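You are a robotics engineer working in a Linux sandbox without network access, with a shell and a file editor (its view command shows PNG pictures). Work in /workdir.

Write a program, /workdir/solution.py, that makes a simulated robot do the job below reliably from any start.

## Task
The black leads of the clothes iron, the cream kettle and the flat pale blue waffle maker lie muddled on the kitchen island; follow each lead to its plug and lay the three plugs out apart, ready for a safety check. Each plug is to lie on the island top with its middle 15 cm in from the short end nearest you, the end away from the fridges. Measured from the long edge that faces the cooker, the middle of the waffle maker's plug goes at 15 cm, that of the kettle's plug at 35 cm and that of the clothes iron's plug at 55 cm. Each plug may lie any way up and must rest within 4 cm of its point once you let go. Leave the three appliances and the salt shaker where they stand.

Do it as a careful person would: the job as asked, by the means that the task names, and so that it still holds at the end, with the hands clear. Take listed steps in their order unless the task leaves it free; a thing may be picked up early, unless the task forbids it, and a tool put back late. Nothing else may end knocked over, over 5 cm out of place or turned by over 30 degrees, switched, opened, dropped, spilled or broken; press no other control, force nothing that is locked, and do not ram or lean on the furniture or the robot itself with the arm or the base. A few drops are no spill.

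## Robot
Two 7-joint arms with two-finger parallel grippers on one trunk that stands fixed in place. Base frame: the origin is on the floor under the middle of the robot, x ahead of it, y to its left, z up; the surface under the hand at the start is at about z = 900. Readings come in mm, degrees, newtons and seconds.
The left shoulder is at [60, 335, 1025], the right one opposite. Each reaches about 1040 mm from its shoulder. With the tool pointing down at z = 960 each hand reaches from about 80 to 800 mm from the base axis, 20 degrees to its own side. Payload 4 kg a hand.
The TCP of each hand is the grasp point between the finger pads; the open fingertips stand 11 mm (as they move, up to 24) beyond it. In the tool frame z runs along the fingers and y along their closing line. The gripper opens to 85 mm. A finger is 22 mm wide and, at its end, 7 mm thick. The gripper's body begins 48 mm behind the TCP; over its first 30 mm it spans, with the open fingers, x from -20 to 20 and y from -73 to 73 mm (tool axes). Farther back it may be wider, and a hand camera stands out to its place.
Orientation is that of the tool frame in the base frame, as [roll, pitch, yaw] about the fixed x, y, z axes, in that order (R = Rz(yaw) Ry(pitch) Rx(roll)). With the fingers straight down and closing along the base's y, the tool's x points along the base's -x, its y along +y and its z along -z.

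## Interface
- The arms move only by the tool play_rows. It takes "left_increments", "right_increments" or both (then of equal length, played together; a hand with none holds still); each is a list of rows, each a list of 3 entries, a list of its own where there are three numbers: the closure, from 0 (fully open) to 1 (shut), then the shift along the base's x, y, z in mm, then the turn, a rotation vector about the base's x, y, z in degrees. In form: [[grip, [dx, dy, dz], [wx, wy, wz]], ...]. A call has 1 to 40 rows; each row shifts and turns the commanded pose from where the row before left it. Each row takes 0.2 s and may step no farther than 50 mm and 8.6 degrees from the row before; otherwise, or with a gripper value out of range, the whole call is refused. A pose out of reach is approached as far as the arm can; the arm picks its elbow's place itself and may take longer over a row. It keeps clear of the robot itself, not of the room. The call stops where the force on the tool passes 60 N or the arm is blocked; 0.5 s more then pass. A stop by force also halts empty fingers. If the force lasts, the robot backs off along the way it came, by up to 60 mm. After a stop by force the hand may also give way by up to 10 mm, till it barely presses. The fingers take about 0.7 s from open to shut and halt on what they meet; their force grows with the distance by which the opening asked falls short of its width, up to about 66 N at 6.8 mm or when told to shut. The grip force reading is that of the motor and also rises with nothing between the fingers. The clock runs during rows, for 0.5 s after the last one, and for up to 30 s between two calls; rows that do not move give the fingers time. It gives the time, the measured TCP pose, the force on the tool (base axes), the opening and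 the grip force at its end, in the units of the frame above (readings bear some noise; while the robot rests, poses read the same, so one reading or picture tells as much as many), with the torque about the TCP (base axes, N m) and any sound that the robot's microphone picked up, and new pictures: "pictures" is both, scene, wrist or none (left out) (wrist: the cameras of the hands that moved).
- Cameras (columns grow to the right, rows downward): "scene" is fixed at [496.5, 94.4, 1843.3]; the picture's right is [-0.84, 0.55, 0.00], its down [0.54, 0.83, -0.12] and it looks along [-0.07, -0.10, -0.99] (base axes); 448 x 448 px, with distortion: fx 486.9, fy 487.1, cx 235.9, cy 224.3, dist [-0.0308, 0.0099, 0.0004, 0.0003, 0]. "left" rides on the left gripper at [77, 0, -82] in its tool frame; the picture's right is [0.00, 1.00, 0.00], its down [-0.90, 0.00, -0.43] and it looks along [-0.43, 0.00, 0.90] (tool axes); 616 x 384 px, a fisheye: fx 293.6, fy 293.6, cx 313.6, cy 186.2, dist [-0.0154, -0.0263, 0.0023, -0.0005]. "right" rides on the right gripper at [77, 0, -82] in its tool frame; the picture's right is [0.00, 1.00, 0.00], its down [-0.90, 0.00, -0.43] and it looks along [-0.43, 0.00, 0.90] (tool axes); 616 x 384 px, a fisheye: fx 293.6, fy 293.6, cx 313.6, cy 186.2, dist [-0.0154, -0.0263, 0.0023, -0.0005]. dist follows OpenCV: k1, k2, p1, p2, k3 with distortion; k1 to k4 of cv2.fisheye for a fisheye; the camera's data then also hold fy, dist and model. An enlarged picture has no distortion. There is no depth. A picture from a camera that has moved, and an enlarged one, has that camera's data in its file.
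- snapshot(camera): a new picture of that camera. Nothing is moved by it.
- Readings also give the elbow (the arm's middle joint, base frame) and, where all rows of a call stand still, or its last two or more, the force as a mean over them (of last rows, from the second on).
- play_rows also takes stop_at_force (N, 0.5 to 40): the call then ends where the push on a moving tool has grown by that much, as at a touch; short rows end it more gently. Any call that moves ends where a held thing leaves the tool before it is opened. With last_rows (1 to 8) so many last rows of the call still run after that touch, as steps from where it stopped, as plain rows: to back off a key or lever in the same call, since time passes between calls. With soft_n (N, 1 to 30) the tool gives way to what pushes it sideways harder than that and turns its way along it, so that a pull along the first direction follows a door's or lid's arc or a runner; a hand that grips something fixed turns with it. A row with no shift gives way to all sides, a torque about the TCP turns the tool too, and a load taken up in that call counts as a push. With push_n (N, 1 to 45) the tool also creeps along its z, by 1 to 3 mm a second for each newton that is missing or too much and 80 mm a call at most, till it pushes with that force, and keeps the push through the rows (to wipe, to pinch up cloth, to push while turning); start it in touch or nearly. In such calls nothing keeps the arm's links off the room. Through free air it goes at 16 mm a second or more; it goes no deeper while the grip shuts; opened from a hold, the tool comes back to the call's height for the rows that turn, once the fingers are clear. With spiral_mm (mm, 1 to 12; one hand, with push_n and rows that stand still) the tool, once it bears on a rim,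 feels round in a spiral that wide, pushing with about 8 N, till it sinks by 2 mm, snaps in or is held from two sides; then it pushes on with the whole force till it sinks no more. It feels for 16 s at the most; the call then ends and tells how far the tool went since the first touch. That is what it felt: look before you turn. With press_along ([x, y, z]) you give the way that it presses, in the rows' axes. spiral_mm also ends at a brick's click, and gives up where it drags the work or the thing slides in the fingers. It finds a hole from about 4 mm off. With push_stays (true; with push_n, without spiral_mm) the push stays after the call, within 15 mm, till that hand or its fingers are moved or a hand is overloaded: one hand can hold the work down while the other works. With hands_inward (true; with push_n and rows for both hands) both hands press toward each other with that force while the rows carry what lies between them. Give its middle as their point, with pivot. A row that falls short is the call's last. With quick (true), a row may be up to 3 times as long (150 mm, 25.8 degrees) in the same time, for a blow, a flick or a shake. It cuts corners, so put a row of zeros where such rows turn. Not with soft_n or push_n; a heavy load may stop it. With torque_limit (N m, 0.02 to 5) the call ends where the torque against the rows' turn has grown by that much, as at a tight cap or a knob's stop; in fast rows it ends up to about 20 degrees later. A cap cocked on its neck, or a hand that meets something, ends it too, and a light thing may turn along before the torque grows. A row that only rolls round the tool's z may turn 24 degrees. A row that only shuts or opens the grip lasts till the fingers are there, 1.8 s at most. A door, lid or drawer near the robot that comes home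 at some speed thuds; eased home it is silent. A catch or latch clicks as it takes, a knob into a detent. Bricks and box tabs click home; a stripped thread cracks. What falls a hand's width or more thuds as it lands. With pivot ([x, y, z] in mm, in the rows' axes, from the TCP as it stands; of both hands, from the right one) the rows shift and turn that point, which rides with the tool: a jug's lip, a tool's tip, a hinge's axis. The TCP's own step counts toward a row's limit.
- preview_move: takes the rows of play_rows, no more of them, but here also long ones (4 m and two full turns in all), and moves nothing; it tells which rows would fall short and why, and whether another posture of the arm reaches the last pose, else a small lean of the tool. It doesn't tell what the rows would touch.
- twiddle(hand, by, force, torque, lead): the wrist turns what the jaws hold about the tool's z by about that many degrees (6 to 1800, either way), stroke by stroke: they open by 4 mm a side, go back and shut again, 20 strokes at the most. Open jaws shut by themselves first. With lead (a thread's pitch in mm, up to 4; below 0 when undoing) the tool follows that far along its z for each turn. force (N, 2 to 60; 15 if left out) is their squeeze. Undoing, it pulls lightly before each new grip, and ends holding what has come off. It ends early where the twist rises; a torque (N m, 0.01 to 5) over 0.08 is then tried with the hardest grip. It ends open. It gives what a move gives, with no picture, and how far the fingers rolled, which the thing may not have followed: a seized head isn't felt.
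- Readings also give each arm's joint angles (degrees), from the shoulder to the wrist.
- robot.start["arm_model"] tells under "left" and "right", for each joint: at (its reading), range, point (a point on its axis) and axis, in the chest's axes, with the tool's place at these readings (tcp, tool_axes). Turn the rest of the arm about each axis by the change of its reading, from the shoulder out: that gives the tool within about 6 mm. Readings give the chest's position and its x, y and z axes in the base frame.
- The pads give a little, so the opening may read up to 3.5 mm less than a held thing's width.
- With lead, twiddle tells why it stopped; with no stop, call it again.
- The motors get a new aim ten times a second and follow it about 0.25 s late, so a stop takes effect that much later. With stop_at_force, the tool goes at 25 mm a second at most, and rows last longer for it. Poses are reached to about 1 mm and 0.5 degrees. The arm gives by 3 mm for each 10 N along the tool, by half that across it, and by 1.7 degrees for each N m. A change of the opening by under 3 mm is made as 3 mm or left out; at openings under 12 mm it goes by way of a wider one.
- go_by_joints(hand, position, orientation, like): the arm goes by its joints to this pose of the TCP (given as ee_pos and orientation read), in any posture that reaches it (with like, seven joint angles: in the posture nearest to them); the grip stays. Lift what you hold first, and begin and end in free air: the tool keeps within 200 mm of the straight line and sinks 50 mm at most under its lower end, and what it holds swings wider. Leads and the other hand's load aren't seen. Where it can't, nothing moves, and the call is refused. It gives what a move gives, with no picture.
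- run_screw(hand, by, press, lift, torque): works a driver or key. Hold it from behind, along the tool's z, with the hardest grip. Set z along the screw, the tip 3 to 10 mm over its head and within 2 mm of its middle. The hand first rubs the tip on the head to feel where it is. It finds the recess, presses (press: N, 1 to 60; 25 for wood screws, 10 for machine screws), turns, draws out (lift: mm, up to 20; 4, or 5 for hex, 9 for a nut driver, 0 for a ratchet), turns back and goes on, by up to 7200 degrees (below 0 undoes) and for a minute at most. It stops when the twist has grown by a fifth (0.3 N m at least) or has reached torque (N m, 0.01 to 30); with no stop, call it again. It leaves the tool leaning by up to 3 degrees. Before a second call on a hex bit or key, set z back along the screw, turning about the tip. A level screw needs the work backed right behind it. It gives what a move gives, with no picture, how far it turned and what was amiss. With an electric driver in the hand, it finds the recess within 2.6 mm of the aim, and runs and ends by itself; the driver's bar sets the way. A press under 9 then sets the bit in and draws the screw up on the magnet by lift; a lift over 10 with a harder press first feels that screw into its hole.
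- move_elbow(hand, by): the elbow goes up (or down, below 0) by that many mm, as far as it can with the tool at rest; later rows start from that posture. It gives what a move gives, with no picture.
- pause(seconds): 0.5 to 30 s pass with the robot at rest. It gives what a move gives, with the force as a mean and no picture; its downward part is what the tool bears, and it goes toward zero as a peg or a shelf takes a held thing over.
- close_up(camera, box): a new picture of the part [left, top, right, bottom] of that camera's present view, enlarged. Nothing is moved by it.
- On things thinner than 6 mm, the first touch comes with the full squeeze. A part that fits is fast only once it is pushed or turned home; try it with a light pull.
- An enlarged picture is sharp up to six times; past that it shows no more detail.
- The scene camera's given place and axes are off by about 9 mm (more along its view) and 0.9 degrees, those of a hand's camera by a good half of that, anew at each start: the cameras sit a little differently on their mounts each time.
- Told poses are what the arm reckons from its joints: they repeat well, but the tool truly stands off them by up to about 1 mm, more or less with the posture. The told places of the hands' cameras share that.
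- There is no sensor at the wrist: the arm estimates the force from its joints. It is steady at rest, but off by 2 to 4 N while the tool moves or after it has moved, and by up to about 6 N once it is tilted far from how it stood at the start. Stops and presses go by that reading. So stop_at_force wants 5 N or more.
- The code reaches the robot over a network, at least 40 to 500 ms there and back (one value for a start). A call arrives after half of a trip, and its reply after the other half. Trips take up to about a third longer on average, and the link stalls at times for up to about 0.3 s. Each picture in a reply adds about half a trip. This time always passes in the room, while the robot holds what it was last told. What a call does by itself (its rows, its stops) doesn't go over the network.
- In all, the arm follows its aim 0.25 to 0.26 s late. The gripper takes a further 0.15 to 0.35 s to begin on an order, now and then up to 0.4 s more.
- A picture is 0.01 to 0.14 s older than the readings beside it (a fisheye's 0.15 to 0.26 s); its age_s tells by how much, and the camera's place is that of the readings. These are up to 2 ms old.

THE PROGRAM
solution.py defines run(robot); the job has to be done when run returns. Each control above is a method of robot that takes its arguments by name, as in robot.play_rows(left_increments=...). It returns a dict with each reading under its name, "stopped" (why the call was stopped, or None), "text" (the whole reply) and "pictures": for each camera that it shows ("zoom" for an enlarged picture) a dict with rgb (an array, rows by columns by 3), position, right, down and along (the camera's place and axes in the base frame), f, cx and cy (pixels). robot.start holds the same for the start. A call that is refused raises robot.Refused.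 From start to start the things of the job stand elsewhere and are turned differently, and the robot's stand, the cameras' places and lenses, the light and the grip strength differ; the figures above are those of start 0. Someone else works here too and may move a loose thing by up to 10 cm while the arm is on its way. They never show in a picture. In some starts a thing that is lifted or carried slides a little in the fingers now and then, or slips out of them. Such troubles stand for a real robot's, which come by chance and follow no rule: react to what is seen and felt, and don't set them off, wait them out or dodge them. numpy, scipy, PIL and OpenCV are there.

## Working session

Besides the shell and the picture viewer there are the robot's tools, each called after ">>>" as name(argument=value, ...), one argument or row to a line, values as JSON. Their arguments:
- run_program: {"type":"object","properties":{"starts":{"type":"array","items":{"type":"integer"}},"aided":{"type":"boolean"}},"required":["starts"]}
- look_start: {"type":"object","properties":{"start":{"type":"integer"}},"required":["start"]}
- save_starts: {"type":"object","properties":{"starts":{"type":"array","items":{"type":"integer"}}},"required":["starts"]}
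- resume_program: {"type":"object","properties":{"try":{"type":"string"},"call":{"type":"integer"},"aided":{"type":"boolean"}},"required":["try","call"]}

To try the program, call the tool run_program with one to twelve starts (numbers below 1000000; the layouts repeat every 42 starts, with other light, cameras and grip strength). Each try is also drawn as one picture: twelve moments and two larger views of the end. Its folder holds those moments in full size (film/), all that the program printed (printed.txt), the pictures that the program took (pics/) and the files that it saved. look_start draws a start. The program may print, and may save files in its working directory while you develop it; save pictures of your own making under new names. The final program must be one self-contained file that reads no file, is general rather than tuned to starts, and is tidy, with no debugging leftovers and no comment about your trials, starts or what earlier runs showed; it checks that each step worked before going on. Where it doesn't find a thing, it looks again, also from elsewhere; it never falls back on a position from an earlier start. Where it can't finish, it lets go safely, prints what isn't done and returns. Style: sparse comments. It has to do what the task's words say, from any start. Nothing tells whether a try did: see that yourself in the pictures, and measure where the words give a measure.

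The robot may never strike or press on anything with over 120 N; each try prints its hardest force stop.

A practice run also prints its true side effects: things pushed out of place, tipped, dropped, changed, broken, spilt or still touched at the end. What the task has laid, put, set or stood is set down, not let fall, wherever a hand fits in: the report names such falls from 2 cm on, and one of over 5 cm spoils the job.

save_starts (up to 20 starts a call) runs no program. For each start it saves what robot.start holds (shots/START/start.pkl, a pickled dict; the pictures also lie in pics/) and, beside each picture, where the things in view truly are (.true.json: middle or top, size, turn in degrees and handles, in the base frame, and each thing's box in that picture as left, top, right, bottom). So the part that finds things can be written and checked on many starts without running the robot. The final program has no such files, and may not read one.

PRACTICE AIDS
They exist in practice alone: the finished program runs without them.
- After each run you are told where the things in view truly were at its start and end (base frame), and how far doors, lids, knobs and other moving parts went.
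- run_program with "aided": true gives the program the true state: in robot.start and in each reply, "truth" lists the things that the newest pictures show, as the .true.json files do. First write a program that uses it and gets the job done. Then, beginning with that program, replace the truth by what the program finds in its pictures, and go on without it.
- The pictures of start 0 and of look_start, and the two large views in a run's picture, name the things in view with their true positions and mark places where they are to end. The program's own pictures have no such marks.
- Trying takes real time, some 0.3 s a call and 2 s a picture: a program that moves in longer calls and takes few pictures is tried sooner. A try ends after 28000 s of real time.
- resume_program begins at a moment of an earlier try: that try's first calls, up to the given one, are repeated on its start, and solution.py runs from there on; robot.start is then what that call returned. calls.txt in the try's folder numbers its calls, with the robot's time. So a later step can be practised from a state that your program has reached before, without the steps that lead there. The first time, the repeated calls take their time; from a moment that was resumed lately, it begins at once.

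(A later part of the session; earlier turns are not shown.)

```bash
cd /workdir/dev; cat vision.py room.py
```

```text
import collections
import copy
import itertools

import cv2
import numpy as np
from scipy import ndimage, optimize, spatial
from scipy.spatial.transform import Rotation

log = print  #dbg
TOP = 900.0
LEAD_RADIUS = 3.5
KETTLE_HEIGHT = 245.0
FINGER = np.array([(85, 42), (150, 36), (200, 125), (280, 125), (280, 220), (140, 220), (85, 120)])
# Tells black plastic from wood and shadow: in each row, the weights of eight features of a pixel, a bias and a sign.
BLACKNESS = np.array([(1.59, 0.92, -3.19, -2.17, 0.19, -1.05, -4.12, 0.30, -0.10, -1),
                      (-0.42, 1.08, 0.04, -0.72, -1.84, 0.49, -0.47, -3.62, 2.67, 1),
                      (-0.59, -2.81, 4.44, -3.57, 5.57, 3.61, -4.01, 3.23, -0.48, 1),
                      (-3.06, -1.56, 1.38, -1.09, 2.62, -0.21, -0.19, 1.73, -1.30, 1),
                      (-2.61, -3.76, -5.53, 0.75, -4.48, 8.93, -0.54, -4.03, 4.45, -1),
                      (5.42, -4.15, -6.84, 0.85, -0.99, 2.10, -5.93, 1.01, 4.76, -1),
                      (-7.68, -5.70, 24.58, 10.47, 10.10, 14.12, -4.03, -2.23, -0.86, -1),
                      (4.10, -2.49, 7.42, -4.23, 6.57, -0.39, 0.02, -1.40, -3.01, 1)], np.float32)
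BLACK_FROM = 0.22


def turn(degrees):
    return Rotation.from_rotvec(degrees, degrees=True).as_matrix()


def dot(a, b):
    return np.einsum("...i,...i", a, b)


def norm(v):
    return np.sqrt(dot(v, v))


def unit(v):
    return v / (norm(v)[..., None] + 1e-12)


def disc(radius):
    return cv2.getStructuringElement(cv2.MORPH_ELLIPSE, (2 * radius + 1, 2 * radius + 1))


def blur(image, sigma):
    return cv2.GaussianBlur(image, (0, 0), sigma)


def kettle_radius(height):
    return 81 - 0.09 * height


def lookup(image, x, y, outside):
    return ndimage.map_coordinates(image, [y, x], order=1, cval=outside, output=np.float32)


class View:
    """A picture with its camera, and the outline of all that is black in it."""

    def __init__(self, picture, camera, mounts):
        self.picture, self.camera, self.mounts = picture, camera, mounts
        self.rgb = picture["rgb"]
        self.nudge = np.zeros(6)
        self.place()
        self._classify()

    def place(self):
        told = Rotation.from_matrix([self.picture[k] for k in ("right", "down", "along")]).as_matrix()
        error = self.mounts[self.camera] + self.nudge
        self.eye = np.asarray(self.picture["position"]) + error[:3] @ told
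        self.axes = turn(error[3:]).T @ told

    def pixel(self, points):
        """Column, row and millimetres per pixel."""
        p = self.picture
        x, y, z = np.moveaxis((points - self.eye) @ self.axes.T, -1, 0)
        r = np.hypot(x, y) + 1e-9
        if p.get("model") == "fisheye":
            k, t = p["dist"], np.arctan2(r, z).clip(max=1.3)
            s = t * t
            gain, far = t * (1 + s * (k[0] + s * (k[1] + s * (k[2] + s * k[3])))) / r, np.hypot(r, z)
        else:
            k, far = p.get("dist", (0, 0)), z.clip(min=1)
            s = ((r / far) ** 2).clip(max=1)
            gain = (1 + s * (k[0] + s * k[1])) / far
        return p["cx"] + p["f"] * gain * x, p["cy"] + p.get("fy", p["f"]) * gain * y, far / p["f"]

    def _classify(self):
        """Colours are judged against the wood, so that light and colour cast drop out."""
        rgb = self.rgb.astype(np.float32)
        soft = blur(rgb, 0.8)
        wood = (soft[..., 0] - soft[..., 2] > 0.25 * soft[..., 0]) & (soft[..., 0] > 45)
        wood.flat[0] = True
        usual = np.median(soft[wood], 0)
        r, g, b = cv2.split(np.log((soft + 3) / (usual + 3)))
        self.blue = (g - r > 0.33) & (g > -0.5)
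        self.wood = (b - r < 0.3) & (g > -0.9)
        self.cream = (b > 0.45) & (b - r > 0.25) & (g - r < 0.36)
        pale, glare = (b - r > 0.22) & (g > -0.25), (b - r > 0.53) & (g - r < 0.42)
        weight = wood.astype(np.float32)
        around = (blur(rgb * weight[..., None], 9) + 1e-3 * usual) / (blur(weight, 9)[..., None] + 1e-3)
        r, g, b = cv2.split(np.log(blur(rgb, 0.6) / around + 0.08))
        red, green, blue = cv2.split(np.log(soft / usual + 0.08))
        ground = cv2.morphologyEx(g, cv2.MORPH_CLOSE, disc(9))
        features = np.dstack([g, b - r, g - r, green, blue - red, cv2.erode(g, disc(2)), cv2.dilate(g, disc(2)), ground, np.ones_like(g)])
        blackness = (features @ BLACKNESS[:, :-1].T).clip(min=0) @ BLACKNESS[:, -1] - BLACK_FROM
        blackness = np.maximum(blackness, 10 * np.minimum(ground - g - 0.4, ground - 0.2))
        self.open = np.ones(g.shape, np.uint8)
        if self.picture.get("model") == "fisheye":
            for side in (-1, 1):
                cv2.fillPoly(self.open, [np.int32(FINGER * (side, 1) + (self.picture["cx"], self.picture["cy"]))], 0)
        self.black = (blackness > 0) * self.open
        # A plug's glossy face may mirror a lamp: a small pale patch, or glare, beside a thick black one.
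        per_mm = self.picture["f"] / (self.eye[2] - TOP)
        _, labels, stats, _ = cv2.connectedComponentsWithStats(pale.astype(np.uint8))
        thin = cv2.distanceTransform(self.black, cv2.DIST_L2, 3) < 7 * per_mm
        near = cv2.distanceTransform(thin.astype(np.uint8), cv2.DIST_L2, 3) < 30 * per_mm
        small = stats[:, cv2.CC_STAT_AREA] < (50 * per_mm) ** 2
        blackness[small[labels] | glare & near | (self.open == 0)] = 3
        mask = np.pad(cv2.resize(blackness, None, fx=2, fy=2, interpolation=cv2.INTER_CUBIC) > 0, 40, constant_values=1).astype(np.uint8)
        inside, outside = (cv2.distanceTransform(m, cv2.DIST_L2, 5) for m in (mask, 1 - mask))
        self.outline = blur(inside - outside, 0.8) / 2

    def shows(self, kind, points):
        x, y, _ = self.pixel(points)
        return lookup(getattr(self, kind), x, y, 0.0)

    def behind(self, kettle, points):
        ray = self.eye - points
        ray = ray * ((TOP + KETTLE_HEIGHT - points[..., 2:]) / ray[..., 2:]).clip(0, 1)
        along = (dot(kettle - points[..., :2], ray[..., :2]) / (dot(ray[..., :2], ray[..., :2]) + 1e-9)).clip(0, 1)
        nearest = points + ray * along[..., None]
        return (along > 0) & (norm(nearest[..., :2] - kettle) < kettle_radius(nearest[..., 2] - TOP) + 3)

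    def within(self, points, kettle=None):
        """How far (mm) points lie inside the outline; what the view can't see counts as inside."""
        x, y, scale = self.pixel(points)
        depth = lookup(self.outline, 2 * x + 40.5, 2 * y + 40.5, 20.0) * scale
        return depth if kettle is None else np.where(self.behind(kettle, points), 20.0, depth)

    def on_plane(self, x, y, z):
        """Points at height z behind pixels of an enlarged picture."""
        p = self.picture
        rays = np.stack([(x - p["cx"]) / p["f"], (y - p["cy"]) / p["f"], np.ones_like(x)], -1) @ self.axes
        return self.eye + rays * ((z - self.eye[2]) / rays[..., 2])[..., None]


def calibrate(views, overview, wanted, kettle, first):
    """Shift and turn the cameras until the leads' centre lines agree in all views."""
    mounts = overview.mounts
    ridge = overview.outline[40:-40, 40:-40]
    y, x = np.nonzero((ridge > 0.5) & (ridge > cv2.dilate(ridge, disc(2)) - 0.15) & (cv2.dilate(ridge, disc(14)) < ridge + 1))
    x, y = x / 2 - 0.25, y / 2 - 0.25
    seeds = overview.on_plane(x, y, TOP + 10)
    keep = wanted(seeds) & (overview.within(seeds) < LEAD_RADIUS + 1.5)
    keep = np.flatnonzero(keep)[np.unique(seeds[keep, :2] // 6, axis=0, return_index=True)[1]]
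    if len(keep) < 30:
        return None
    x, y = x[keep], y[keep]
    hands = [v for v in views if v.camera != "scene"]

    def best_heights(tolerance, heights, shift=0.0):
        points = overview.on_plane(x[:, None], y[:, None], TOP + heights) + shift
        misses = sum(np.log1p(((LEAD_RADIUS - v.within(points)).clip(0, 25) / tolerance) ** 2) for v in hands)
        return points[np.arange(len(x)), misses.argmin(1)], misses.min(1)

    if first:
        shifts = [np.array([a, b, 0.0]) for a in range(-36, 37, 6) for b in range(-36, 37, 6)]
        shift = min(shifts, key=lambda s: best_heights(7.0, np.array([4.0, 14, 26]), s)[1].sum())
        mounts["scene"][:3] += overview.axes @ shift
    names = list(mounts)
    size = 6 * (len(names) + len(views))
    spread = np.concatenate([np.array([3.5, 3.5, 6, 0.35, 0.35, 0.35]) * (2 if n == "scene" else 1) for n in names]
                            + [np.repeat([0.4, 0.06] if v.camera != "scene" else [0.01, 0.01], 3) for v in views])
    if not first:
        spread[:6 * len(names)] /= 20
    error = np.concatenate([mounts[n] for n in names] + [v.nudge for v in views])
    prior = np.zeros(size) if first else error.copy()
    for view in views:
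        view.place()
    for tolerance in (6, 4, 2.5, 1.5, 1, 1) if first else (1.5, 1):
        points, misses = best_heights(tolerance, np.arange(-6.0, 70, 1.5))
        points = points[misses <= np.percentile(misses, 85)]
        for _ in range(5):
            by_point = np.zeros((len(points), len(views), 3))
            by_camera = np.zeros((len(points), len(views), size))
            residual = np.zeros((len(points), len(views)))
            for i, view in enumerate(views):
                around = view.within(points[:, None] + 0.3 * np.vstack([np.zeros(3), np.eye(3), -np.eye(3)]), kettle)
                slope, ray = (around[:, 1:4] - around[:, 4:]) / 0.6, unit(points - view.eye)
                slope -= ray * (slope * ray).sum(1, keepdims=True)
                miss = (LEAD_RADIUS - 1.2 - around[:, 0]).clip(min=0) + 0.8 * norm(slope)
                weight = (around[:, 0] < LEAD_RADIUS + 0.8) * (norm(slope) < 2) / np.hypot(tolerance, miss)
                residual[:, i], by_point[:, i] = weight * miss, weight[:, None] * unit(slope)
                lever = np.hstack([by_point[:, i] @ view.axes.T,
                                   np.radians(np.cross(points - view.eye, by_point[:, i])) @ view.axes.T])
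                for block in (names.index(view.camera), len(names) + i):
                    by_camera[:, i, 6 * block:6 * block + 6] = -lever
            inverse = np.linalg.inv(by_point.transpose(0, 2, 1) @ by_point + np.eye(3) * 0.02 / tolerance ** 2)
            solve = inverse @ by_point.transpose(0, 2, 1)
            free = by_camera - by_point @ (solve @ by_camera)
            matrix = np.einsum("kvi,kvj->ij", free, by_camera, optimize=True) + np.diag(spread ** -2.0)
            pull = np.einsum("kvi,kv->i", free, residual) + (prior - error) / spread ** 2
            step = np.linalg.solve(matrix, pull)
            points = points + (solve @ (residual - by_camera @ step)[..., None])[..., 0]
            error += step
            for owner, values in zip([mounts[n] for n in names] + [v.nudge for v in views], error.reshape(-1, 6)):
                owner[:] = values
            for view in views:
                view.place()
    return float(np.median(np.min([v.within(points, kettle) for v in views], 0)))


class Hull:
    """How deep each point near the island top lies inside the black outlines of all views."""

    CELL = 2.0
    LOW = np.array([-40.0, -40.0, -6.0])
    SHAPE = (124, 196, 44)

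    def __init__(self, views, island, kettle):
        self.views, self.island, self.kettle = views, island, kettle
        self.grid = np.full(2 * np.array(self.SHAPE), -4.0, np.float32)
        slab = np.indices((4, *self.SHAPE[1:])).reshape(3, -1).T
        for start in range(0, self.SHAPE[0], 4):
            coarse = slab + (start, 0, 0)
            near = coarse[self.measure(self.LOW + self.CELL * (2 * coarse + 0.5), -4.5) > -4.5]
            fine = (2 * near[:, None] + np.indices((2, 2, 2)).reshape(3, -1).T).reshape(-1, 3)
            self.grid[tuple(fine.T)] = self.measure(self.LOW + self.CELL * fine, -4.0).clip(min=-4)

    def measure(self, points, floor=-30.0):
        """One view alone counts for little, as a highlight may break a lead's outline in it."""
        world = self.island.to_base(points.reshape(-1, 3))
        least, second = np.full((2, len(world)), 20.0)
        live = np.arange(len(world))
        for view in self.views:
            depth = view.within(world[live], self.kettle)
            second[live] = np.minimum(second[live], np.maximum(least[live], depth))
            least[live] = np.minimum(least[live], depth)
            live = live[second[live] > floor]
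        depth = np.maximum((least + second) / 2, np.minimum(second - 1.5, 1.0) + 0.15 * least.clip(max=0))
        return np.where(second > floor, depth, floor).reshape(points.shape[:-1])

    def witnesses(self, points):
        """In how many views the points lie near a black outline, not hidden or lost in a wide black patch."""
        world = self.island.to_base(points)
        return sum(view.within(world, self.kettle) < 19 for view in self.views)

    def at(self, points):
        index = np.moveaxis((points - self.LOW) / self.CELL, -1, 0)
        return ndimage.map_coordinates(self.grid, index.reshape(3, -1), order=1, cval=-4.0).reshape(index.shape[1:])

    def cells(self, least):
        index = np.argwhere(self.grid >= least)
        return self.LOW + self.CELL * index, self.grid[tuple(index.T)]


class Island:
    """Axes at the near corner: u in from the short end, v in from the cooker's edge, z up."""

    def __init__(self, corner, heading):
        self.origin, self.heading = np.array([*corner, TOP]), heading
        self.axes = turn([0, 0, heading]).T

    def to_base(self, points):
        return self.origin + np.asarray(points) @ self.axes

    def from_base(self, points):
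        return (points - self.origin) @ self.axes.T


from vision import *


def colours(view, points):
    """Colours at the points; NaN where they are out of the picture."""
    x, y, _ = view.pixel(points)
    return np.stack([lookup(view.rgb[..., k], x, y, np.nan) for k in range(3)], -1)


def find_island(views, guess, reach, swing):
    """The short end and the cooker's edge are the innermost long, straight lines on the top."""
    offsets = np.arange(-reach - 4, reach + 101, 2.0)

    def edge(frame, across, stretch):
        points = np.zeros((len(offsets), len(stretch), 3))
        points[..., across], points[..., 1 - across] = offsets[:, None], stretch
        contrast = []
        for view in views:
            colour = np.log(colours(view, frame.to_base(points)) + 20)
            contrast.append(np.tanh((norm(colour[2:] - colour[:-2]) / 0.16) ** 2))
        contrast = np.hstack(contrast)
        line = np.nansum(contrast, 1) / (np.isfinite(contrast).sum(1) + 10)
        score = [line[i] - 0.8 * line[i + 6:i + 48].max() for i in range(reach + 2)]
        best = np.argmax(score)
        near = slice(max(best - 3, 0), best + 4)
        weight = (line[near] - 0.7 * line[best]).clip(min=0) + 1e-9
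        return offsets[1:][near] @ weight / weight.sum(), score[best], line[best]

    found = []
    for heading in guess.heading + np.linspace(-swing, swing, 41 if swing > 5 else 13):
        frame = Island(guess.origin[:2], heading)
        u, end, a = edge(frame, 0, np.arange(60.0, 640, 8))
        v, side, b = edge(frame, 1, u + np.arange(10.0, 380, 6))
        found.append((end + side + a + b, min(end, side), Island(frame.to_base([u, v, 0])[:2], heading)))
    return max(found, key=lambda f: f[0])[1:]


def circle(count):
    angles = np.linspace(0, 2 * np.pi, count, endpoint=False)
    return np.column_stack([np.cos(angles), np.sin(angles), np.zeros(count)])


def grid(*axes):
    return np.stack(np.meshgrid(*axes, indexing="ij"), -1).astype(float)


def find_kettle(views, guess, reach):
    """The axis of the circle along which the cream body meets the black base, and how plain that is."""
    centre, ring = np.array([*guess, TOP]), circle(36)
    for reach, step, band in ((reach, 6, 8), (8, 1, 4)):
        centres = centre + grid(*[np.arange(-reach, reach + 1, step)] * 2, [0]).reshape(-1, 3)
        score = np.zeros(len(centres))
        for view in views:
            facing = ring[ring @ unit(view.eye - centre) > -0.15]
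            cream = view.shows("cream", centres[:, None] + (78 - band) * facing + (0, 0, 30 + band))
            score += (cream * view.shows("black", centres[:, None] + (78 + band) * facing + (0, 0, 30 - band))).sum(1)
        centre = centres[score >= 0.97 * score.max()].mean(0)
    return centre[:2], score.max()


def kettle_points(views, kettle):
    """Points on the body, the black handle and the spout opposite it."""
    ring, heights = circle(36), grid([0], [0], np.arange(10, KETTLE_HEIGHT, 12)).reshape(-1, 1, 3) + (*kettle, TOP)
    grip = heights[8:15] + 125 * ring
    handle = ring[sum(2 * v.shows("black", grip) - v.shows("open", grip) for v in views).sum(0).argmax()]
    parts = [heights + (kettle_radius(heights[..., 2:] - TOP) + 2) * ring, heights[:2] + 90 * ring, heights[-1] + 40 * ring]
    parts += [heights[4:] + r * turn([0, 0, a]) @ handle for r in (100, 120, 140) for a in (-10, 0, 10)]
    parts += [heights[-5:] - r * handle for r in (95, 110)]
    return np.vstack([part.reshape(-1, 3) for part in parts])


def find_blue(views, island, kettle):
    """Points that fill the waffle maker, and the other blue things (the iron)."""
    points = island.to_base(grid(np.arange(100, 560, 5), np.arange(-20, 720, 5), np.arange(15, 130, 10)))
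    wood, blue, black = sum(np.array([v.shows(kind, points) for kind in ("wood", "blue", "black")]) * ~v.behind(kettle, points)
                            for v in views)
    bluish = (blue - (0.4 * black).clip(min=1.5))[..., :3].sum(2, keepdims=True) > 0
    solid = np.logical_and.accumulate(wood < 1.3, 2) & bluish
    labels, _ = ndimage.label(ndimage.binary_opening(solid[..., 2] & (norm(points[:, :, 0, :2] - kettle) > 95)))
    areas = 25 * np.bincount(labels[labels > 0], minlength=1)
    if areas.max() < 16000:
        return None
    largest = labels == areas.argmax()
    return points[solid & largest[..., None]], points[solid & ((areas > 3500)[labels] & ~largest)[..., None]]


def find_outlets(waffle, kettle):
    """Where the leads leave the waffle maker's back, near its corner, and the kettle's base (the island's axes)."""
    u, v, _ = waffle.round().T
    back = np.mean(np.percentile([u[v == row].min() for row in np.unique(v)], (20, 35, 50)))
    side = np.mean(np.percentile([v[u == row].max() for row in np.unique(u[u < back + 80])], (40, 60, 80)))
    return np.array([(back + 2, side - 29, 20), (kettle[0] - 88, kettle[1] + 2, 10)])


class Watch:
    """Tells from the scene camera whether appliances, each given by points on it, have begun to slide."""

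    def __init__(self, view, appliances):
        self.grey, self.spots = cv2.cvtColor(view.rgb, cv2.COLOR_RGB2GRAY), []
        for points in appliances:
            mask = cv2.fillConvexPoly(0 * self.grey, cv2.convexHull(np.int32(np.column_stack(view.pixel(points)[:2]))), 1)
            self.spots.append(cv2.goodFeaturesToTrack(self.grey, 30, 0.02, 5, mask=cv2.erode(mask, disc(4))))

    def shift(self, picture):
        """The greatest shift in pixels; spots that the arm hides are left out."""
        grey, shifts = cv2.cvtColor(picture["rgb"], cv2.COLOR_RGB2GRAY), [0]
        for spots in self.spots:
            if spots is not None:
                moved, found, error = cv2.calcOpticalFlowPyrLK(self.grey, grey, spots, None, winSize=(13, 13), maxLevel=2)
                plain = ((found > 0) & (error < 9)).ravel()
                if plain.sum() >= 6:
                    shifts.append(np.median(norm(moved - spots)[plain]))
                if DETAIL is not None: DETAIL.append((len(spots), int(plain.sum()), round(float(shifts[-1]), 1)))  #dbg
        return max(shifts)
DETAIL = None  #dbg
```

```bash
cd /workdir/dev; cat leads.py
```

```text
from room import *

WIDTH = 700.0
BODY = np.array([18.0, 20.0, 11.5])
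SLEEVE = np.array([0.0, -33.0, 1.0])
BALLS = np.array([(13 * x, 15 * y, 7 * z, 5.0 - 0.6 * (abs(x) + abs(y))) for x in (-1, 0, 1) for y in (-1, 0, 1) for z in (-1, 1)]
                 + [(0, y, 1, 3.4) for y in (-22, -24, -26, -28, -30)] + [(0, -34, 1, 1.5)])
BESIDE = np.array([(24 * x, y, z) for x in (-1, 1) for y in (-12, 12) for z in (0, 8)] + [(x, 26, 4) for x in (-12, 0, 12)]
                  + [(16 * x, -28, 4) for x in (-1, 1)] + [(14 * x, y, 22) for x in (-1, 1) for y in (-15, 15)])
STEP = 5.0
WAFFLE, KETTLE, IRON = range(3)
LENGTHS = (445.0, 320.0)


class Plug:
    """The body's centre and axes: x across, the sleeve along -y, z along the pins."""

    def __init__(self, centre, axes, misfit):
        self.centre, self.axes, self.misfit = centre, axes, misfit
        self.lead, self.traced = None, False

    def points(self, local):
        return self.centre + local @ self.axes.T

    def curve(self):
        """The lead from its far end to the plug's centre."""
        return np.vstack([self.lead[::2][::-1], self.centre])

    def distance(self, points):
        return norm((np.abs((points - self.centre) @ self.axes) - BODY).clip(min=0))


def fit_plug(hull, centre):
    """Distinct poses in which body and sleeve lie within the outlines, the best first."""
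    angles = [(roll, pitch, yaw) for roll in (0, -45, 45, 90) for pitch in range(-75, 90, 25) for yaw in range(0, 360, 20)]
    axes = Rotation.from_euler("yxz", angles, degrees=True).as_matrix()
    centres = np.tile(centre, (len(axes), 1))
    for keep, steps in ((200, 3), (60, 6), (60, 12)):
        for _ in range(steps):
            levers = BALLS[:, :3] @ axes.transpose(0, 2, 1)
            depth = hull.at((centres[:, None] + levers)[:, :, None] + np.vstack([np.zeros(3), np.eye(3)]) * 0.7)
            miss = (BALLS[:, 3] + 0.6 - depth[..., 0]).clip(min=0)
            slope = (depth[..., 1:] - depth[..., :1]) / 0.7 * (miss > 0)[..., None]
            rows = np.concatenate([slope, np.radians(np.cross(levers, slope))], -1)
            across = rows.transpose(0, 2, 1)
            step = np.linalg.solve(across @ rows + np.diag([1, 1, 1, 0.1, 0.1, 0.1]), across @ miss[..., None])[..., 0]
            centres, axes = centres + step[:, :3], turn(step[:, 3:]) @ axes
        misfit = (miss ** 2).sum(1)
        best = np.argsort(misfit)[:keep]
        centres, axes, misfit = centres[best], axes[best], misfit[best]
    axes[axes[:, 2, 2] < 0] *= (-1, 1, -1)
    blur = (hull.at(centres[:, None] + BESIDE @ axes.transpose(0, 2, 1)) / 4 + 0.5).clip(0, 1).mean(1)
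    misfit += 300 * blur ** 2 + 30 * (1 - axes[:, 2, 2])
    poses = []
    for i in np.argsort(misfit):
        if misfit[i] < 1.3 * misfit.min() + 25 and all(axes[i, :, 1] @ pose.axes[:, 1] < 0.85 for pose in poses):
            poses.append(Plug(centres[i], axes[i], misfit[i]))
    return poses[:4]


def find_plugs(hull, clear):
    points, depth = hull.cells(6.0)
    keep = (clear(points) > 12) & (points[:, 2] > 8) & (points[:, 2] < 70)
    points, depth = points[keep], depth[keep]
    keep = hull.witnesses(points) >= 4
    points, depth = points[keep], depth[keep]
    found = []
    for _ in range(12):
        if not len(points):
            break
        peak = points[depth.argmax()]
        poses = fit_plug(hull, points[(norm(points - peak) < 14) & (depth > depth.max() - 2.5)].mean(0))
        if poses[0].misfit < 190 and clear(poses[0].centre) > 10 and all(norm(poses[0].centre - other[0].centre) > 8 for other in found):
            found.append(poses)
        keep = (norm(points - peak) > 14) & (poses[0].distance(points) > 4)
        points, depth = points[keep], depth[keep]
    return sorted(found, key=lambda poses: poses[0].misfit)[:5]


class Tracer:
    """Follows the leads from the plugs through the hull, and picks the set that explains most of what is seen."""

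    TURNS = np.vstack([np.zeros((1, 3))] + [np.tan(np.radians(a)) * circle(n) for a, n in ((8, 6), (18, 8), (33, 8))])[:, :2]

    def __init__(self, hull, kettle, outlets, solid):
        self.hull, self.kettle, self.outlets, self.solid = hull, kettle, outlets, spatial.cKDTree(solid)
        self.plugs = find_plugs(hull, self.clear)
        self.cores = [poses[0] for poses in self.plugs if poses[0].misfit < self.plugs[0][0].misfit + 55]
        crest = (hull.grid > 0.3) & (hull.grid > ndimage.maximum_filter(hull.grid, 3) - 0.5)
        points = hull.LOW + hull.CELL * np.argwhere(crest & (ndimage.maximum_filter(hull.grid, 7) < 5.5))
        points = points[(self.clear(points) > 2) & (points[:, 2] > -1) & (hull.witnesses(points) >= 4)]
        for plug in self.cores:
            points = points[plug.distance(points) > 6]
        self.crest = spatial.cKDTree(points)
        marks = np.ones(len(points), bool)
        for i in np.argsort(-hull.at(points)):
            if marks[i]:
                marks[self.crest.query_ball_point(points[i], STEP)] = False
                marks[i] = True
        self.marks = points[marks]
        self.mark_tree, self.nothing = spatial.cKDTree(self.marks), np.zeros(len(self.marks), bool)

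    def inland(self, points):
        u, v = points[..., 0], points[..., 1]
        return np.minimum.reduce([u, v, WIDTH - v, self.kettle[0] + 20 - u])

    def clear(self, points):
        """The distance from the appliances and from the rim of the place where the plugs lie."""
        kettle = norm(points[..., :2] - self.kettle) - np.where(points[..., 2] < 26, 90, kettle_radius(points[..., 2]))
        solid = self.solid.query(points, distance_upper_bound=40)[0] - 20 * (points[..., 0] > self.kettle[0] - 45)
        return np.minimum.reduce([self.inland(points), kettle, solid])

    def follow(self, paths, heading, cost):
        """Beam search; gives (cost, start, path) for the paths that reach each appliance."""
        start, ends, paths = np.arange(len(paths)), ([], [], []), paths[:, None]
        for count in range(280):
            side = unit(np.cross(heading, (0.01, 0.02, 1)))
            turns = self.TURNS @ np.stack([side, np.cross(heading, side)], 1)
            parent = np.repeat(np.arange(len(paths)), len(self.TURNS))
            heading, bend = unit(heading[:, None] + turns).reshape(-1, 3), np.arctan(norm(turns)).ravel()
            tip = paths[parent, -1] + STEP * heading
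            depth = self.hull.at(tip)
            cost = cost[parent] + 9 * bend ** 2 + 20 * bend ** 4 + 0.25 * (2.2 - depth).clip(min=0) ** 2 + 0.1 * (2.5 - tip[:, 2]).clip(min=0) ** 2
            live = np.flatnonzero((depth > -3.5) & (cost < min(cost.min() + 45, 110 + 0.8 * count)))
            parent, heading, tip, cost = parent[live], heading[live], tip[live], cost[live]
            cost += 0.3 * (self.crest.query(tip, distance_upper_bound=3.0)[0] > 3)
            radius = norm(tip[:, :2] - self.kettle)
            cost += np.minimum(90 - radius, np.maximum(25 - tip[:, 2], kettle_radius(tip[:, 2]) + 2 - radius)).clip(min=0) ** 2 * 0.1
            for plug in self.cores:
                cost += 0.2 * (BODY - np.abs((tip - plug.centre) @ plug.axes)).min(1).clip(min=0) ** 2
            order = np.argsort(cost)
            state = np.column_stack([tip[order] // 2.5, np.round(heading[order] * 4), start[parent[order]] % 4])
            order = order[np.sort(np.unique(state @ np.sqrt([2, 3, 5, 7, 11, 13, 17]), return_index=True)[1])]
            cell = (tip[order] // 10) @ (1e4, 1e2, 1)
            by_cell = np.argsort(cell, kind="stable")
            rank = np.arange(len(cell)) - np.searchsorted(cell[by_cell], cell[by_cell])
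            order = order[np.sort(by_cell[rank < 10])][:500]
            if count > 4:
                order = order[norm(paths[parent[order], :-3] - tip[order, None]).min(1) > 5]
            if not len(order):
                break
            tip, heading, cost, start = tip[order], heading[order], cost[order], start[parent[order]]
            paths = np.concatenate([paths[parent[order]], tip[:, None]], 1)
            for i in np.flatnonzero((self.inland(tip) < 0) & (count > 5))[:12]:
                ends[IRON].append((cost[i] + 25 * (radius[order[i]] < 105), start[i], paths[i].copy()))
            for kind, (outlet, length) in enumerate(zip(self.outlets, LENGTHS)):
                gap = norm(outlet - tip)
                ahead = dot(outlet - tip, heading)
                total = cost + 0.03 * (gap ** 2 - ahead ** 2) + 10 * np.log1p(((STEP * (count + 1) + gap - length) / 15) ** 2)
                near = np.flatnonzero((ahead > 0) & (gap > 15) & (gap < 22))
                for i in near[np.argsort(total[near])[:12]]:
                    ends[kind].append((total[i], start[i], np.vstack([paths[i], np.linspace(tip[i], outlet, 4)[1:]])))
            going = (self.inland(tip) > -12) & (radius[order] > kettle_radius(tip[:, 2]) - 3)
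            if not going.any():
                break
            paths, heading, cost, start = paths[going], heading[going], cost[going], start[going]
        return ends

    def distinct(self, ends):
        """The best paths along different routes, each with the marks that it explains."""
        if not ends:
            return []
        nearest = self.mark_tree.query(np.vstack([end[2] for end in ends]), k=4, distance_upper_bound=4.6)[1]
        covered = np.zeros((len(ends), len(self.marks) + 1), bool)
        covered[np.repeat(np.arange(len(ends)), [len(end[2]) for end in ends])[:, None], nearest] = True
        covered, (cost, start) = covered[:, :-1], np.array([end[:2] for end in ends]).T
        routes = []
        for worth, apart in ((0.3, 5), (1.2, 5), (0.3, 20), (1.2, 20)):
            score = cost - worth * covered.sum(1)
            for _ in range(7):
                best = score.argmin()
                routes.append(best)
                score[(start == start[best]) & ((covered ^ covered[best]).sum(1) <= apart)] = np.inf
        return [(*ends[i], covered[i]) for i in set(routes)]

    def routes(self, poses):
        """For each appliance, the likely routes from this plug; a straight line stands in where none is found."""
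        sleeves = np.array([pose.points(SLEEVE) for pose in poses])
        ends = self.follow(sleeves, np.array([-pose.axes[:, 1] for pose in poses]), np.array([0.4 * pose.misfit for pose in poses]))
        return [self.distinct(found) + [(110 + 0.4 * poses[0].misfit, 0, np.array([sleeves[0], outlet]), self.nothing)]
                for found, outlet in zip(ends, [*self.outlets, (0, sleeves[0, 1], 5)])]

    def solve(self):
        """Every way to name the plugs: (cost, the three plugs, the stretch of lead that only passes through)."""
        options = [self.routes(poses) for poses in self.plugs] + [[[(200.0, 0, None, self.nothing)]] * 3]
        rim = self.marks[self.inland(self.marks) < 12]
        through = [(0.0, 0, np.zeros((0, 3)), self.nothing)]
        if len(rim):
            ends = self.follow(np.repeat(rim, 16, 0), np.tile(circle(16), (len(rim), 1)), np.zeros(16 * len(rim)))
            through += self.distinct([(cost, 0, path) for cost, _, path in ends[IRON]])
        results = []
        for picks in itertools.product(range(len(options)), repeat=3):
            found = [(self.plugs + [None])[i] for i in picks]
            if any(norm(a[0].centre - b[0].centre) < 22 for a, b in itertools.combinations(filter(None, found), 2)):
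                continue
            sets = [options[i][kind] for kind, i in enumerate(picks)] + [through]
            covers = [np.array([route[3] for route in routes], np.float32) for routes in sets]
            index = np.ix_(*[range(len(routes)) for routes in sets])
            total = sum((np.array([route[0] for route in routes]) - 1.5 * cover.sum(1))[i] for routes, cover, i in zip(sets, covers, index))
            for a, b in itertools.combinations(range(4), 2):
                total = total + 2.5 * (covers[a] @ covers[b].T)[index[a], index[b]]
            chosen = [routes[i] for routes, i in zip(sets, np.unravel_index(total.argmin(), total.shape))]
            plugs = [poses and copy.copy(poses[route[1]]) for poses, route in zip(found, chosen)]
            for plug, route in zip(plugs, chosen):
                if plug:
                    plug.lead, plug.traced = route[2], len(route[2]) > 2
            results.append((float(total.min()), plugs, chosen[3][2]))
        return sorted(results, key=lambda result: result[0])
```

```bash
cd /workdir/dev; cat arms.py rods.py
```

```text
from leads import *

SIDE = {"left": 1, "right": -1}
DOWN = np.diag([-1.0, 1.0, -1.0])
PARK = {"left": np.array([420.0, 540, 1120, 250, 0, 0]), "right": np.array([420.0, -540, 1120, -75, 0, 0])}
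# Balls (x, y, z, radius in tool axes) that cover the fingers, the wrist and the camera.
HAND = np.array([(0, side * y, z, r) for side in (-1, 1) for y, z, r in ((36, 0, 13), (40, -25, 16), (50, -55, 23))]
                + [(0, 0, -75, 32), (0, 0, -115, 45), (0, 0, -160, 48), (0, 0, -220, 48), (0, 0, -300, 55),
                   (77, 0, -82, 27), (50, 0, -110, 25), (58, -28, -165, 28), (58, 28, -165, 28)], float)


def wrap(degrees):
    return (degrees + 180) % 360 - 180


def bearing(v):
    return np.degrees(np.arctan2(v[..., 1], v[..., 0]))


def tool_axes(pose):
    """A pose is x, y, z, the unwrapped yaw, and the lean as a turn about the base's x and y."""
    flat = np.reshape(pose, (-1, 6))
    return (turn(flat[:, [4, 5, 3]] * (1, 1, 0)) @ turn(flat[:, 3:4] * (0, 0, 1)) @ DOWN).reshape(*pose.shape[:-1], 3, 3)


def shoulder(hand):
    return np.array([60.0, 335 * SIDE[hand], 1025])


def middle_yaw(hand, position):
    return bearing(position - shoulder(hand)) + 180 * SIDE[hand]


def pose_of(hand, position, axes, roll=0.0):
    """The pose with these axes for which the last joint stands nearest to `roll`."""
    pivot = np.cross((0, 0, -1.0), axes[..., 2])
    lean = unit(pivot) * np.degrees(np.arctan2(norm(pivot), -axes[..., 2, 2]))[..., None]
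    near = middle_yaw(hand, position) - SIDE[hand] * roll
    yaw = near + wrap(bearing((turn(-lean) @ axes @ DOWN)[..., 0]) - near)
    return np.concatenate([position, yaw[..., None], lean[..., :2]], -1)


def drawn_back(pose, distance):
    return pose - distance * np.concatenate([tool_axes(pose)[..., 2], 0 * pose[..., 3:]], -1)


def strain(hand, pose):
    """0 for poses that the arm takes easily, about 1 at its limits."""
    axes = tool_axes(pose)
    reach = pose[..., :3] - 309.5 * axes[..., 2] - shoulder(hand)
    span, out = norm(reach), unit(reach)
    along = (421 ** 2 - 314 ** 2 + span ** 2) / (2 * span)
    elbow = along[..., None] * out + np.sqrt((421 ** 2 - along ** 2).clip(min=0))[..., None] * unit((0, 0, 1) - out * out[..., 2:])
    forearm = unit(reach - elbow)
    bend, hinge = np.degrees(np.arccos((forearm * axes[..., 2]).sum(-1))), np.cross(forearm, axes[..., 2])
    near = SIDE[hand] * (middle_yaw(hand, pose[..., :3]) - pose[..., 3])
    roll = np.degrees(np.arctan2((np.cross(hinge, axes[..., 1]) * axes[..., 2]).sum(-1), (hinge * axes[..., 1]).sum(-1)))
    roll = near + wrap(180 + SIDE[hand] * roll - near)
    return np.maximum.reduce([(span - 715) / 15, (bend - 105) / 10, (25 - bend) / 10, (abs(roll) - 155) / 15, 0 * span])


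def hand_balls(pose):
    return pose[..., None, :3] + HAND[:, :3] @ np.swapaxes(tool_axes(pose), -1, -2)


def between(poses, count):
    return np.vstack([np.linspace(a, b, count) for a, b in zip(poses, poses[1:])])


def finger_tip(opening):
    """How far the fingertips stand beyond the TCP."""
    return 24 - 13 * (opening / 85) ** 2.2


class Arms:
    def __init__(self, robot):
        self.robot, self.reading = robot, robot.start
        self.closure = {hand: 0.0 for hand in SIDE}

    def pose(self, hand):
        axes = Rotation.from_euler("xyz", self.reading[hand + "_orientation"], degrees=True).as_matrix()
        return pose_of(hand, np.array(self.reading[hand + "_ee_pos"]), axes, self.reading[hand + "_joint angles"][6])

    def still(self, hand, count):
        return [[self.closure[hand], [0, 0, 0], [0, 0, 0]]] * count

    def rows(self, hand, way, step=45.0, swing=8.0):
        poses = [self.pose(hand)]
        for target in way:
            change = target - poses[-1]
            count = int(np.ceil(max(norm(change[:3]) / step, (abs(change[3]) + norm(change[4:])) / swing, 1e-3 * (len(poses) == 1))))
            poses.extend(np.linspace(poses[-1], target, count + 1)[1:])
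        poses = np.array(poses)
        axes = tool_axes(poses)
        turns = Rotation.from_matrix(axes[1:] @ axes[:-1].transpose(0, 2, 1)).as_rotvec(degrees=True)
        return [[self.closure[hand], shift.tolist(), w.tolist()] for shift, w in zip(np.diff(poses[:, :3], axis=0), turns)]

    def play(self, rows, pictures=None, **options):
        """Returns why the rows were stopped, or None."""
        count = max(map(len, rows.values()))
        rows = {hand + "_increments": own + self.still(hand, count - len(own)) for hand, own in rows.items()}
        for i in range(0, count, 40):
            if pictures and i + 40 >= count:
                options["pictures"] = pictures
            self.reading = self.robot.play_rows(**{name: own[i:i + 40] for name, own in rows.items()}, **options)
            if self.reading["stopped"]:
                log('   stopped', self.reading["stopped"].split(';')[0].replace('the force on the tool changed by as much as was asked', 'F'), [self.reading[h[:-11] + '_force'] for h in rows])  #dbg
                break
        return self.reading["stopped"]

    def move(self, hand, way, step=45.0, swing=8.0, **options):
        return self.play({hand: self.rows(hand, way, step, swing)}, **options)

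    def jaws(self, hand, opening):
        self.closure[hand] = float(np.clip(1 - opening / 85, 0, 1))
        self.play({hand: self.still(hand, 2)})
        return self.reading[hand + "_opening"]

    def arrived(self, hand, pose):
        return np.abs(self.pose(hand) - pose).max() < 5

    def unwind(self, hand):
        """The upper arm drifts round its own axis over many moves; this sets it back."""
        joints = self.reading[hand + "_joint angles"]
        if abs(joints[2]) > 65:
            try:
                self.reading = self.robot.go_by_joints(
                    hand=hand, position=self.reading[hand + "_ee_pos"], orientation=self.reading[hand + "_orientation"],
                    like=[float(bearing(self.pose(hand)[:3] - shoulder(hand))), 14, 0, 80, 0, 86, joints[6]])
            except self.robot.Refused:
                pass
            log('   unwind', hand, np.round(joints), np.round(self.reading[hand + "_joint angles"]))  #dbg
from arms import *

LINK = 28.0
# Balls (x, y, z, radius, weight in N) on which a plug rests, and capsules (two ends, radius) by which it meets the leads.
FEET = np.array([(14.5 * x, 16.5 * y, 8 * z, 3.5, 0.056) for x in (-1, 1) for y in (-1, 1) for z in (-1, 1)]
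                + [(6.3 * x, 2.2 * y, -30.5, 1, 0) for x in (-1, 1) for y in (-1, 1)])
SHELL = np.array([(0, -33, 1, 0, -20, 1, 5), (-7, -9, 0, -7, 9, 0, 11.5), (7, -9, 0, 7, 9, 0, 11.5), (-5, 0, -26, 5, 0, -26, 5)], float)
GRIPPER = np.array([(0, -20, 12, 0, -30, -45, 8), (0, 20, 12, 0, 30, -45, 8), (0, -45, -68, 0, 45, -68, 20)], float)
LEAD_WEIGHT, LEAD_FRICTION, PLUG_FRICTION = 6e-4, 0.75, 0.42


def skew(v):
    return (v @ np.cross(np.eye(3)[None], np.eye(3)[:, None]).reshape(3, 9)).reshape(*v.shape, 3)


def cross(a, b):
    return a[..., [1, 2, 0]] * b[..., [2, 0, 1]] - a[..., [2, 0, 1]] * b[..., [1, 2, 0]]


def rotate(by, v):
    """Turns vectors by small rotation vectors (radians)."""
    half = cross(by, v)
    return v + (half + 0.5 * cross(by, half)) / (1 + 0.25 * dot(by, by))[..., None]


def resample(curve, count, measure=1.0):
    along = np.r_[0, np.cumsum(norm(np.diff(curve * measure, axis=0)))]
    return np.column_stack([np.interp(np.linspace(0, along[-1], count), along, values) for values in curve.T])


def levers(points):
    """What turns a body's spin and shift into the motion of these points."""
    return np.concatenate([-skew(points), np.broadcast_to(np.eye(3), (*points.shape, 3))], -1)


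def contact(gap, normal, move, stretch, load, friction, hardness, play):
    """Stiffness matrix, force and hardness of contacts that are expected to move like this."""
    slip = stretch + move - normal * dot(normal, stretch + move)[..., None]
    hard = hardness * ((gap + dot(normal, move) < 0) | (load > 0))
    grip = friction * load / np.maximum(norm(slip), play)
    matrix = (hard - grip)[..., None, None] * normal[..., None] * normal[..., None, :] + grip[..., None, None] * np.eye(3)
    return matrix, -(hard * gap)[..., None] * normal - grip[..., None] * stretch, hard


class Rods:
    """Leads as chains of links, in one copy for each cord (stiffness, limit of its spring) and hand (ends of its capsules)."""

    def __init__(self, plugs, kettle, waffle, cords, held, hands):
        self.kettle, self.waffle, self.held = kettle, waffle, held
        self.stiffness, self.limit = cords[:, :1] / LINK, cords[:, 1:] * LINK
        links, roots, owner, balls, shells, self.feet = [], [], [], [], [], {}
        for kind, plug in plugs.items():
            nodes = resample(plug.lead[::-1], round(STEP * len(plug.lead) / LINK) + 1)
            for link in np.diff(nodes, axis=0):
                balls.append((len(links), link, LEAD_RADIUS, LEAD_WEIGHT * norm(link), LEAD_FRICTION, 0.1))
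                shells.append((len(links), np.zeros(3), link, LEAD_RADIUS))
                links.append(link)
            self.feet[kind] = slice(len(balls), len(balls) + len(FEET))
            way_up = (-1, 1, -1) if plug.points(FEET[:, :3])[:, 2].min() < -8 else 1
            balls += [(len(links), plug.points(foot[:3] * way_up) - nodes[-1], *foot[3:], PLUG_FRICTION, 0.6) for foot in FEET]
            shells += [(len(links), *(plug.points(shell[:6].reshape(2, 3) * way_up) - nodes[-1]), shell[6]) for shell in SHELL]
            if kind == held:
                self.hand, hands = slice(len(shells), len(shells) + len(GRIPPER)), hands - nodes[-1]
                shells += [(len(links), *ends, radius) for ends, radius in zip(hands[0], GRIPPER[:, 6])]
            links.append(plug.centre - nodes[-1])
            roots += [nodes[0]] * len(nodes)
            owner += [kind] * len(nodes)
        self.roots, owner, n = np.array(roots), np.array(owner), len(links)
        ball_link, ball_arms, self.radius, self.weight, self.friction, self.hardness = map(np.array, zip(*balls))
        shell_link, starts, ends, self.thickness = map(np.array, zip(*shells))
        self.link, self.parts = np.r_[np.arange(n), ball_link, shell_link, shell_link], np.cumsum([n, len(balls), len(shells)])
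        self.moves = np.tril(owner[:, None] == owner).astype(float)
        self.ball_moves, self.shell_moves = self.moves[ball_link], self.moves[shell_link]
        self.upper = np.kron(self.moves.T - 0.5 * np.eye(n), np.ones((3, 3)))
        self.pairs = np.nonzero(np.triu((owner[shell_link, None] != owner[shell_link]) | (shell_link - shell_link[:, None] > 1)))
        self.arms = np.tile(np.vstack([links, ball_arms, starts, ends]), (len(cords), 1, 1))
        for end in (0, 1):
            self.arms[:, self.parts[1 + end]:][:, self.hand] = hands[:, :, end]
        self.bend, self.speed = np.zeros((2, len(cords), n, 3))
        self.stretch, self.load = np.zeros((len(cords), 2, len(balls), 3)), np.zeros((len(cords), 2, len(balls)))
        self.rub = np.zeros((len(cords), len(shells)))

    def points(self):
        """Joints, balls, and the two ends of the capsules."""
        links = self.arms[:, :self.parts[0]]
        joints = self.roots + self.moves @ links - links
        return joints, *np.split(joints[:, self.link] + self.arms, self.parts, 1)[1:]

    def corners(self):
        """The angles between successive links."""
        tangent = unit(self.arms[:, :self.parts[0]])
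        return np.arccos(dot(tangent[:, 1:], tangent[:, :-1]).clip(-1, 1)) * np.diag(self.moves, -1)

    def fixtures(self, balls):
        """Gaps and normals to the top, and to the nearest appliance."""
        out, z, up = (balls - (*self.kettle, 0)) * (1, 1, 0), balls[..., 2], np.array([0, 0, 1.0])
        radius, out = norm(out), unit(out)
        edge = np.stack([radius - 86, z - 19], -1)
        rim = unit(np.where(edge.max(-1, keepdims=True) > 0, edge.clip(min=0), edge == edge.max(-1, keepdims=True)))
        gaps = np.stack([dot(rim, edge) - 4, radius - kettle_radius(z), self.waffle + 4 - balls[..., 0]])
        normals = np.stack([rim[..., :1] * out + rim[..., 1:] * up, out, 0 * out - (1, 0, 0)])
        normal = np.take_along_axis(normals, gaps.argmin(0)[None, ..., None], 0)[0]
        return np.stack([z, gaps.min(0)], 1) - self.radius, np.stack([0 * normal + up, normal], 1)

    def meetings(self, starts, ends, count):
        """The pairs of capsules that come nearest to each other: their indices, gap, normal and place."""
        middles, size, (a, b) = (starts + ends) / 2, norm(ends[0] - starts[0]) / 2 + self.thickness, self.pairs
        squares = dot(middles, middles)
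        far = np.sqrt(abs(squares[:, a] + squares[:, b] - 2 * (middles @ middles.transpose(0, 2, 1))[:, a, b])) - size[a] - size[b]
        near = np.argpartition(far, 3 * count, 1)[:, :3 * count]
        rows, a, b = np.arange(len(starts))[:, None], a[near], b[near]
        p, d, q, e = starts[rows, a], (ends - starts)[rows, a], starts[rows, b], (ends - starts)[rows, b]
        dd, ee, de, dr, er = dot(d, d), dot(e, e), dot(d, e), dot(d, q - p), dot(e, q - p)
        s = ((dr * ee - er * de) / (dd * ee - de ** 2 + 1e-6)).clip(0, 1)
        t = ((s * de - er) / ee).clip(0, 1)
        p, q = p + ((t * de + dr) / dd).clip(0, 1)[..., None] * d, q + t[..., None] * e
        gap = norm(p - q) - self.thickness[a] - self.thickness[b]
        near = np.argsort(gap, 1)[:, :count]
        return [values[rows, near] for values in (a, b, gap, unit(p - q), (p + q) / 2)]

    def springiness(self, bend, tangent):
        """Matrices that keep the part of each joint's turn that springs back: the twist, and the bend up to its limit."""
        axial = tangent[..., None] * tangent[..., None, :]
        share = np.minimum(self.limit / (norm(cross(bend, tangent)) + 1e-9), 1)
        return share[..., None, None] * (np.eye(3) - axial), axial

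    def let_go(self):
        self.speed[:], self.thickness[self.hand] = 0, -1000

    def step(self, aim=None):
        """One step towards balance, with the held plug's feet drawn to `aim`; returns the hand's force."""
        joints, balls, starts, ends = self.points()
        count, n = joints.shape[:2]
        rows, tangent = np.arange(count)[:, None], unit(self.arms[:, :n])
        screws, lever = np.concatenate([np.broadcast_to(np.eye(3), (count, n, 3, 3)), skew(joints)], 2), levers(balls)
        wide = screws.transpose(0, 2, 1, 3).reshape(count, 6, 3 * n)
        gap, normal = self.fixtures(balls)
        a, b, pair_gap, pair_normal, place = self.meetings(starts, ends, 4 * len(self.feet) + 1)
        sign = np.repeat(self.shell_moves[a] - self.shell_moves[b], 3, -1)
        across = (levers(place).reshape(count, -1, 6) @ wide).reshape(count, -1, 3, 3 * n) * sign[:, :, None]
        flat = across.reshape(count, -1, 3 * n).transpose(0, 2, 1)
        pair_load = np.minimum(self.rub[rows, a], self.rub[rows, b]) * (pair_gap < 0.3)
        drag, pull = 0.005 * self.weight, self.weight[:, None] * (0, 0, -1) + 0 * balls
        feet = self.feet[self.held]
        if aim is not None:
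            drag[feet] += 2
            pull[:, feet] += 2 * (aim - balls[:, feet])

        def moved(change):
            twist = self.ball_moves @ (screws @ change[..., None])[..., 0]
            return twist[..., 3:] + cross(twist[..., :3], balls), (across @ change.reshape(count, 1, -1, 1))[..., 0]

        change = self.speed
        move, pair_move = moved(change)
        for _ in range(2):
            matrix, force, hard = contact(gap, normal, move[:, None], self.stretch, self.load, self.friction, self.hardness, 0.7)
            matrix, force = matrix.sum(1) + drag[:, None, None] * np.eye(3), force.sum(1) + pull
            beyond = self.ball_moves.T @ (lever.transpose(0, 1, 3, 2) @ matrix @ lever).reshape(count, -1, 36)
            system = wide.transpose(0, 2, 1) @ (beyond.reshape(count, n, 6, 6) @ screws).transpose(0, 2, 1, 3).reshape(count, 6, -1)
            system *= self.upper
            system = system + system.transpose(0, 2, 1)
            bending, twisting = self.springiness(self.bend + change, tangent)
            spring = self.stiffness[..., None, None] * (bending + 10 * twisting)
            system.reshape(count, n, 3, n, 3)[:, np.arange(n), :, np.arange(n)] += np.swapaxes(spring + 0.3 * np.eye(3), 0, 1)
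            wrench = self.ball_moves.T @ np.concatenate([cross(balls, force), force], -1)
            torque = wrench[..., :3] + cross(wrench[..., 3:], joints) - (spring @ self.bend[..., None])[..., 0]
            matrix, force, pair_hard = contact(pair_gap, pair_normal, pair_move, 0 * pair_move, pair_load, 0.5, 1.0, 0.15)
            system += flat @ (matrix @ across).reshape(count, -1, 3 * n)
            change = np.linalg.solve(system, torque.reshape(count, -1, 1) + flat @ force.reshape(count, -1, 1)).reshape(count, n, 3)
            move, pair_move = moved(change)
            self.load = (-hard * (gap + dot(normal, move[:, None]))).clip(min=0)
            pair_load = (-pair_hard * (pair_gap + dot(pair_normal, pair_move))).clip(min=0)
        tug = 0 if aim is None else 2 * norm((aim - (balls + move)[:, feet]).sum(1))
        turns = self.moves @ change
        scale = 1 / np.maximum(norm(move).max(1) / 16, norm(turns).max(1) / 0.45).clip(min=1)[:, None, None]
        self.speed, turns, move = change * scale, turns * scale, move * scale
        self.arms = rotate(turns[:, self.link], self.arms)
        bend = self.bend + self.speed
        self.bend = rotate(turns - self.speed / 2, (sum(self.springiness(bend, tangent)) @ bend[..., None])[..., 0])
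        slip = self.stretch + move[:, None]
        slip -= normal * dot(normal, slip)[..., None]
        self.stretch = slip * ((self.load > 0) * 0.7 / np.maximum(norm(slip), 0.7))[..., None]
        self.rub[:] = 0
        for side in (a, b):
            np.maximum.at(self.rub, (rows, side), pair_load)
        self.rub = ndimage.maximum_filter1d(self.rub, 3)
        return tug
```

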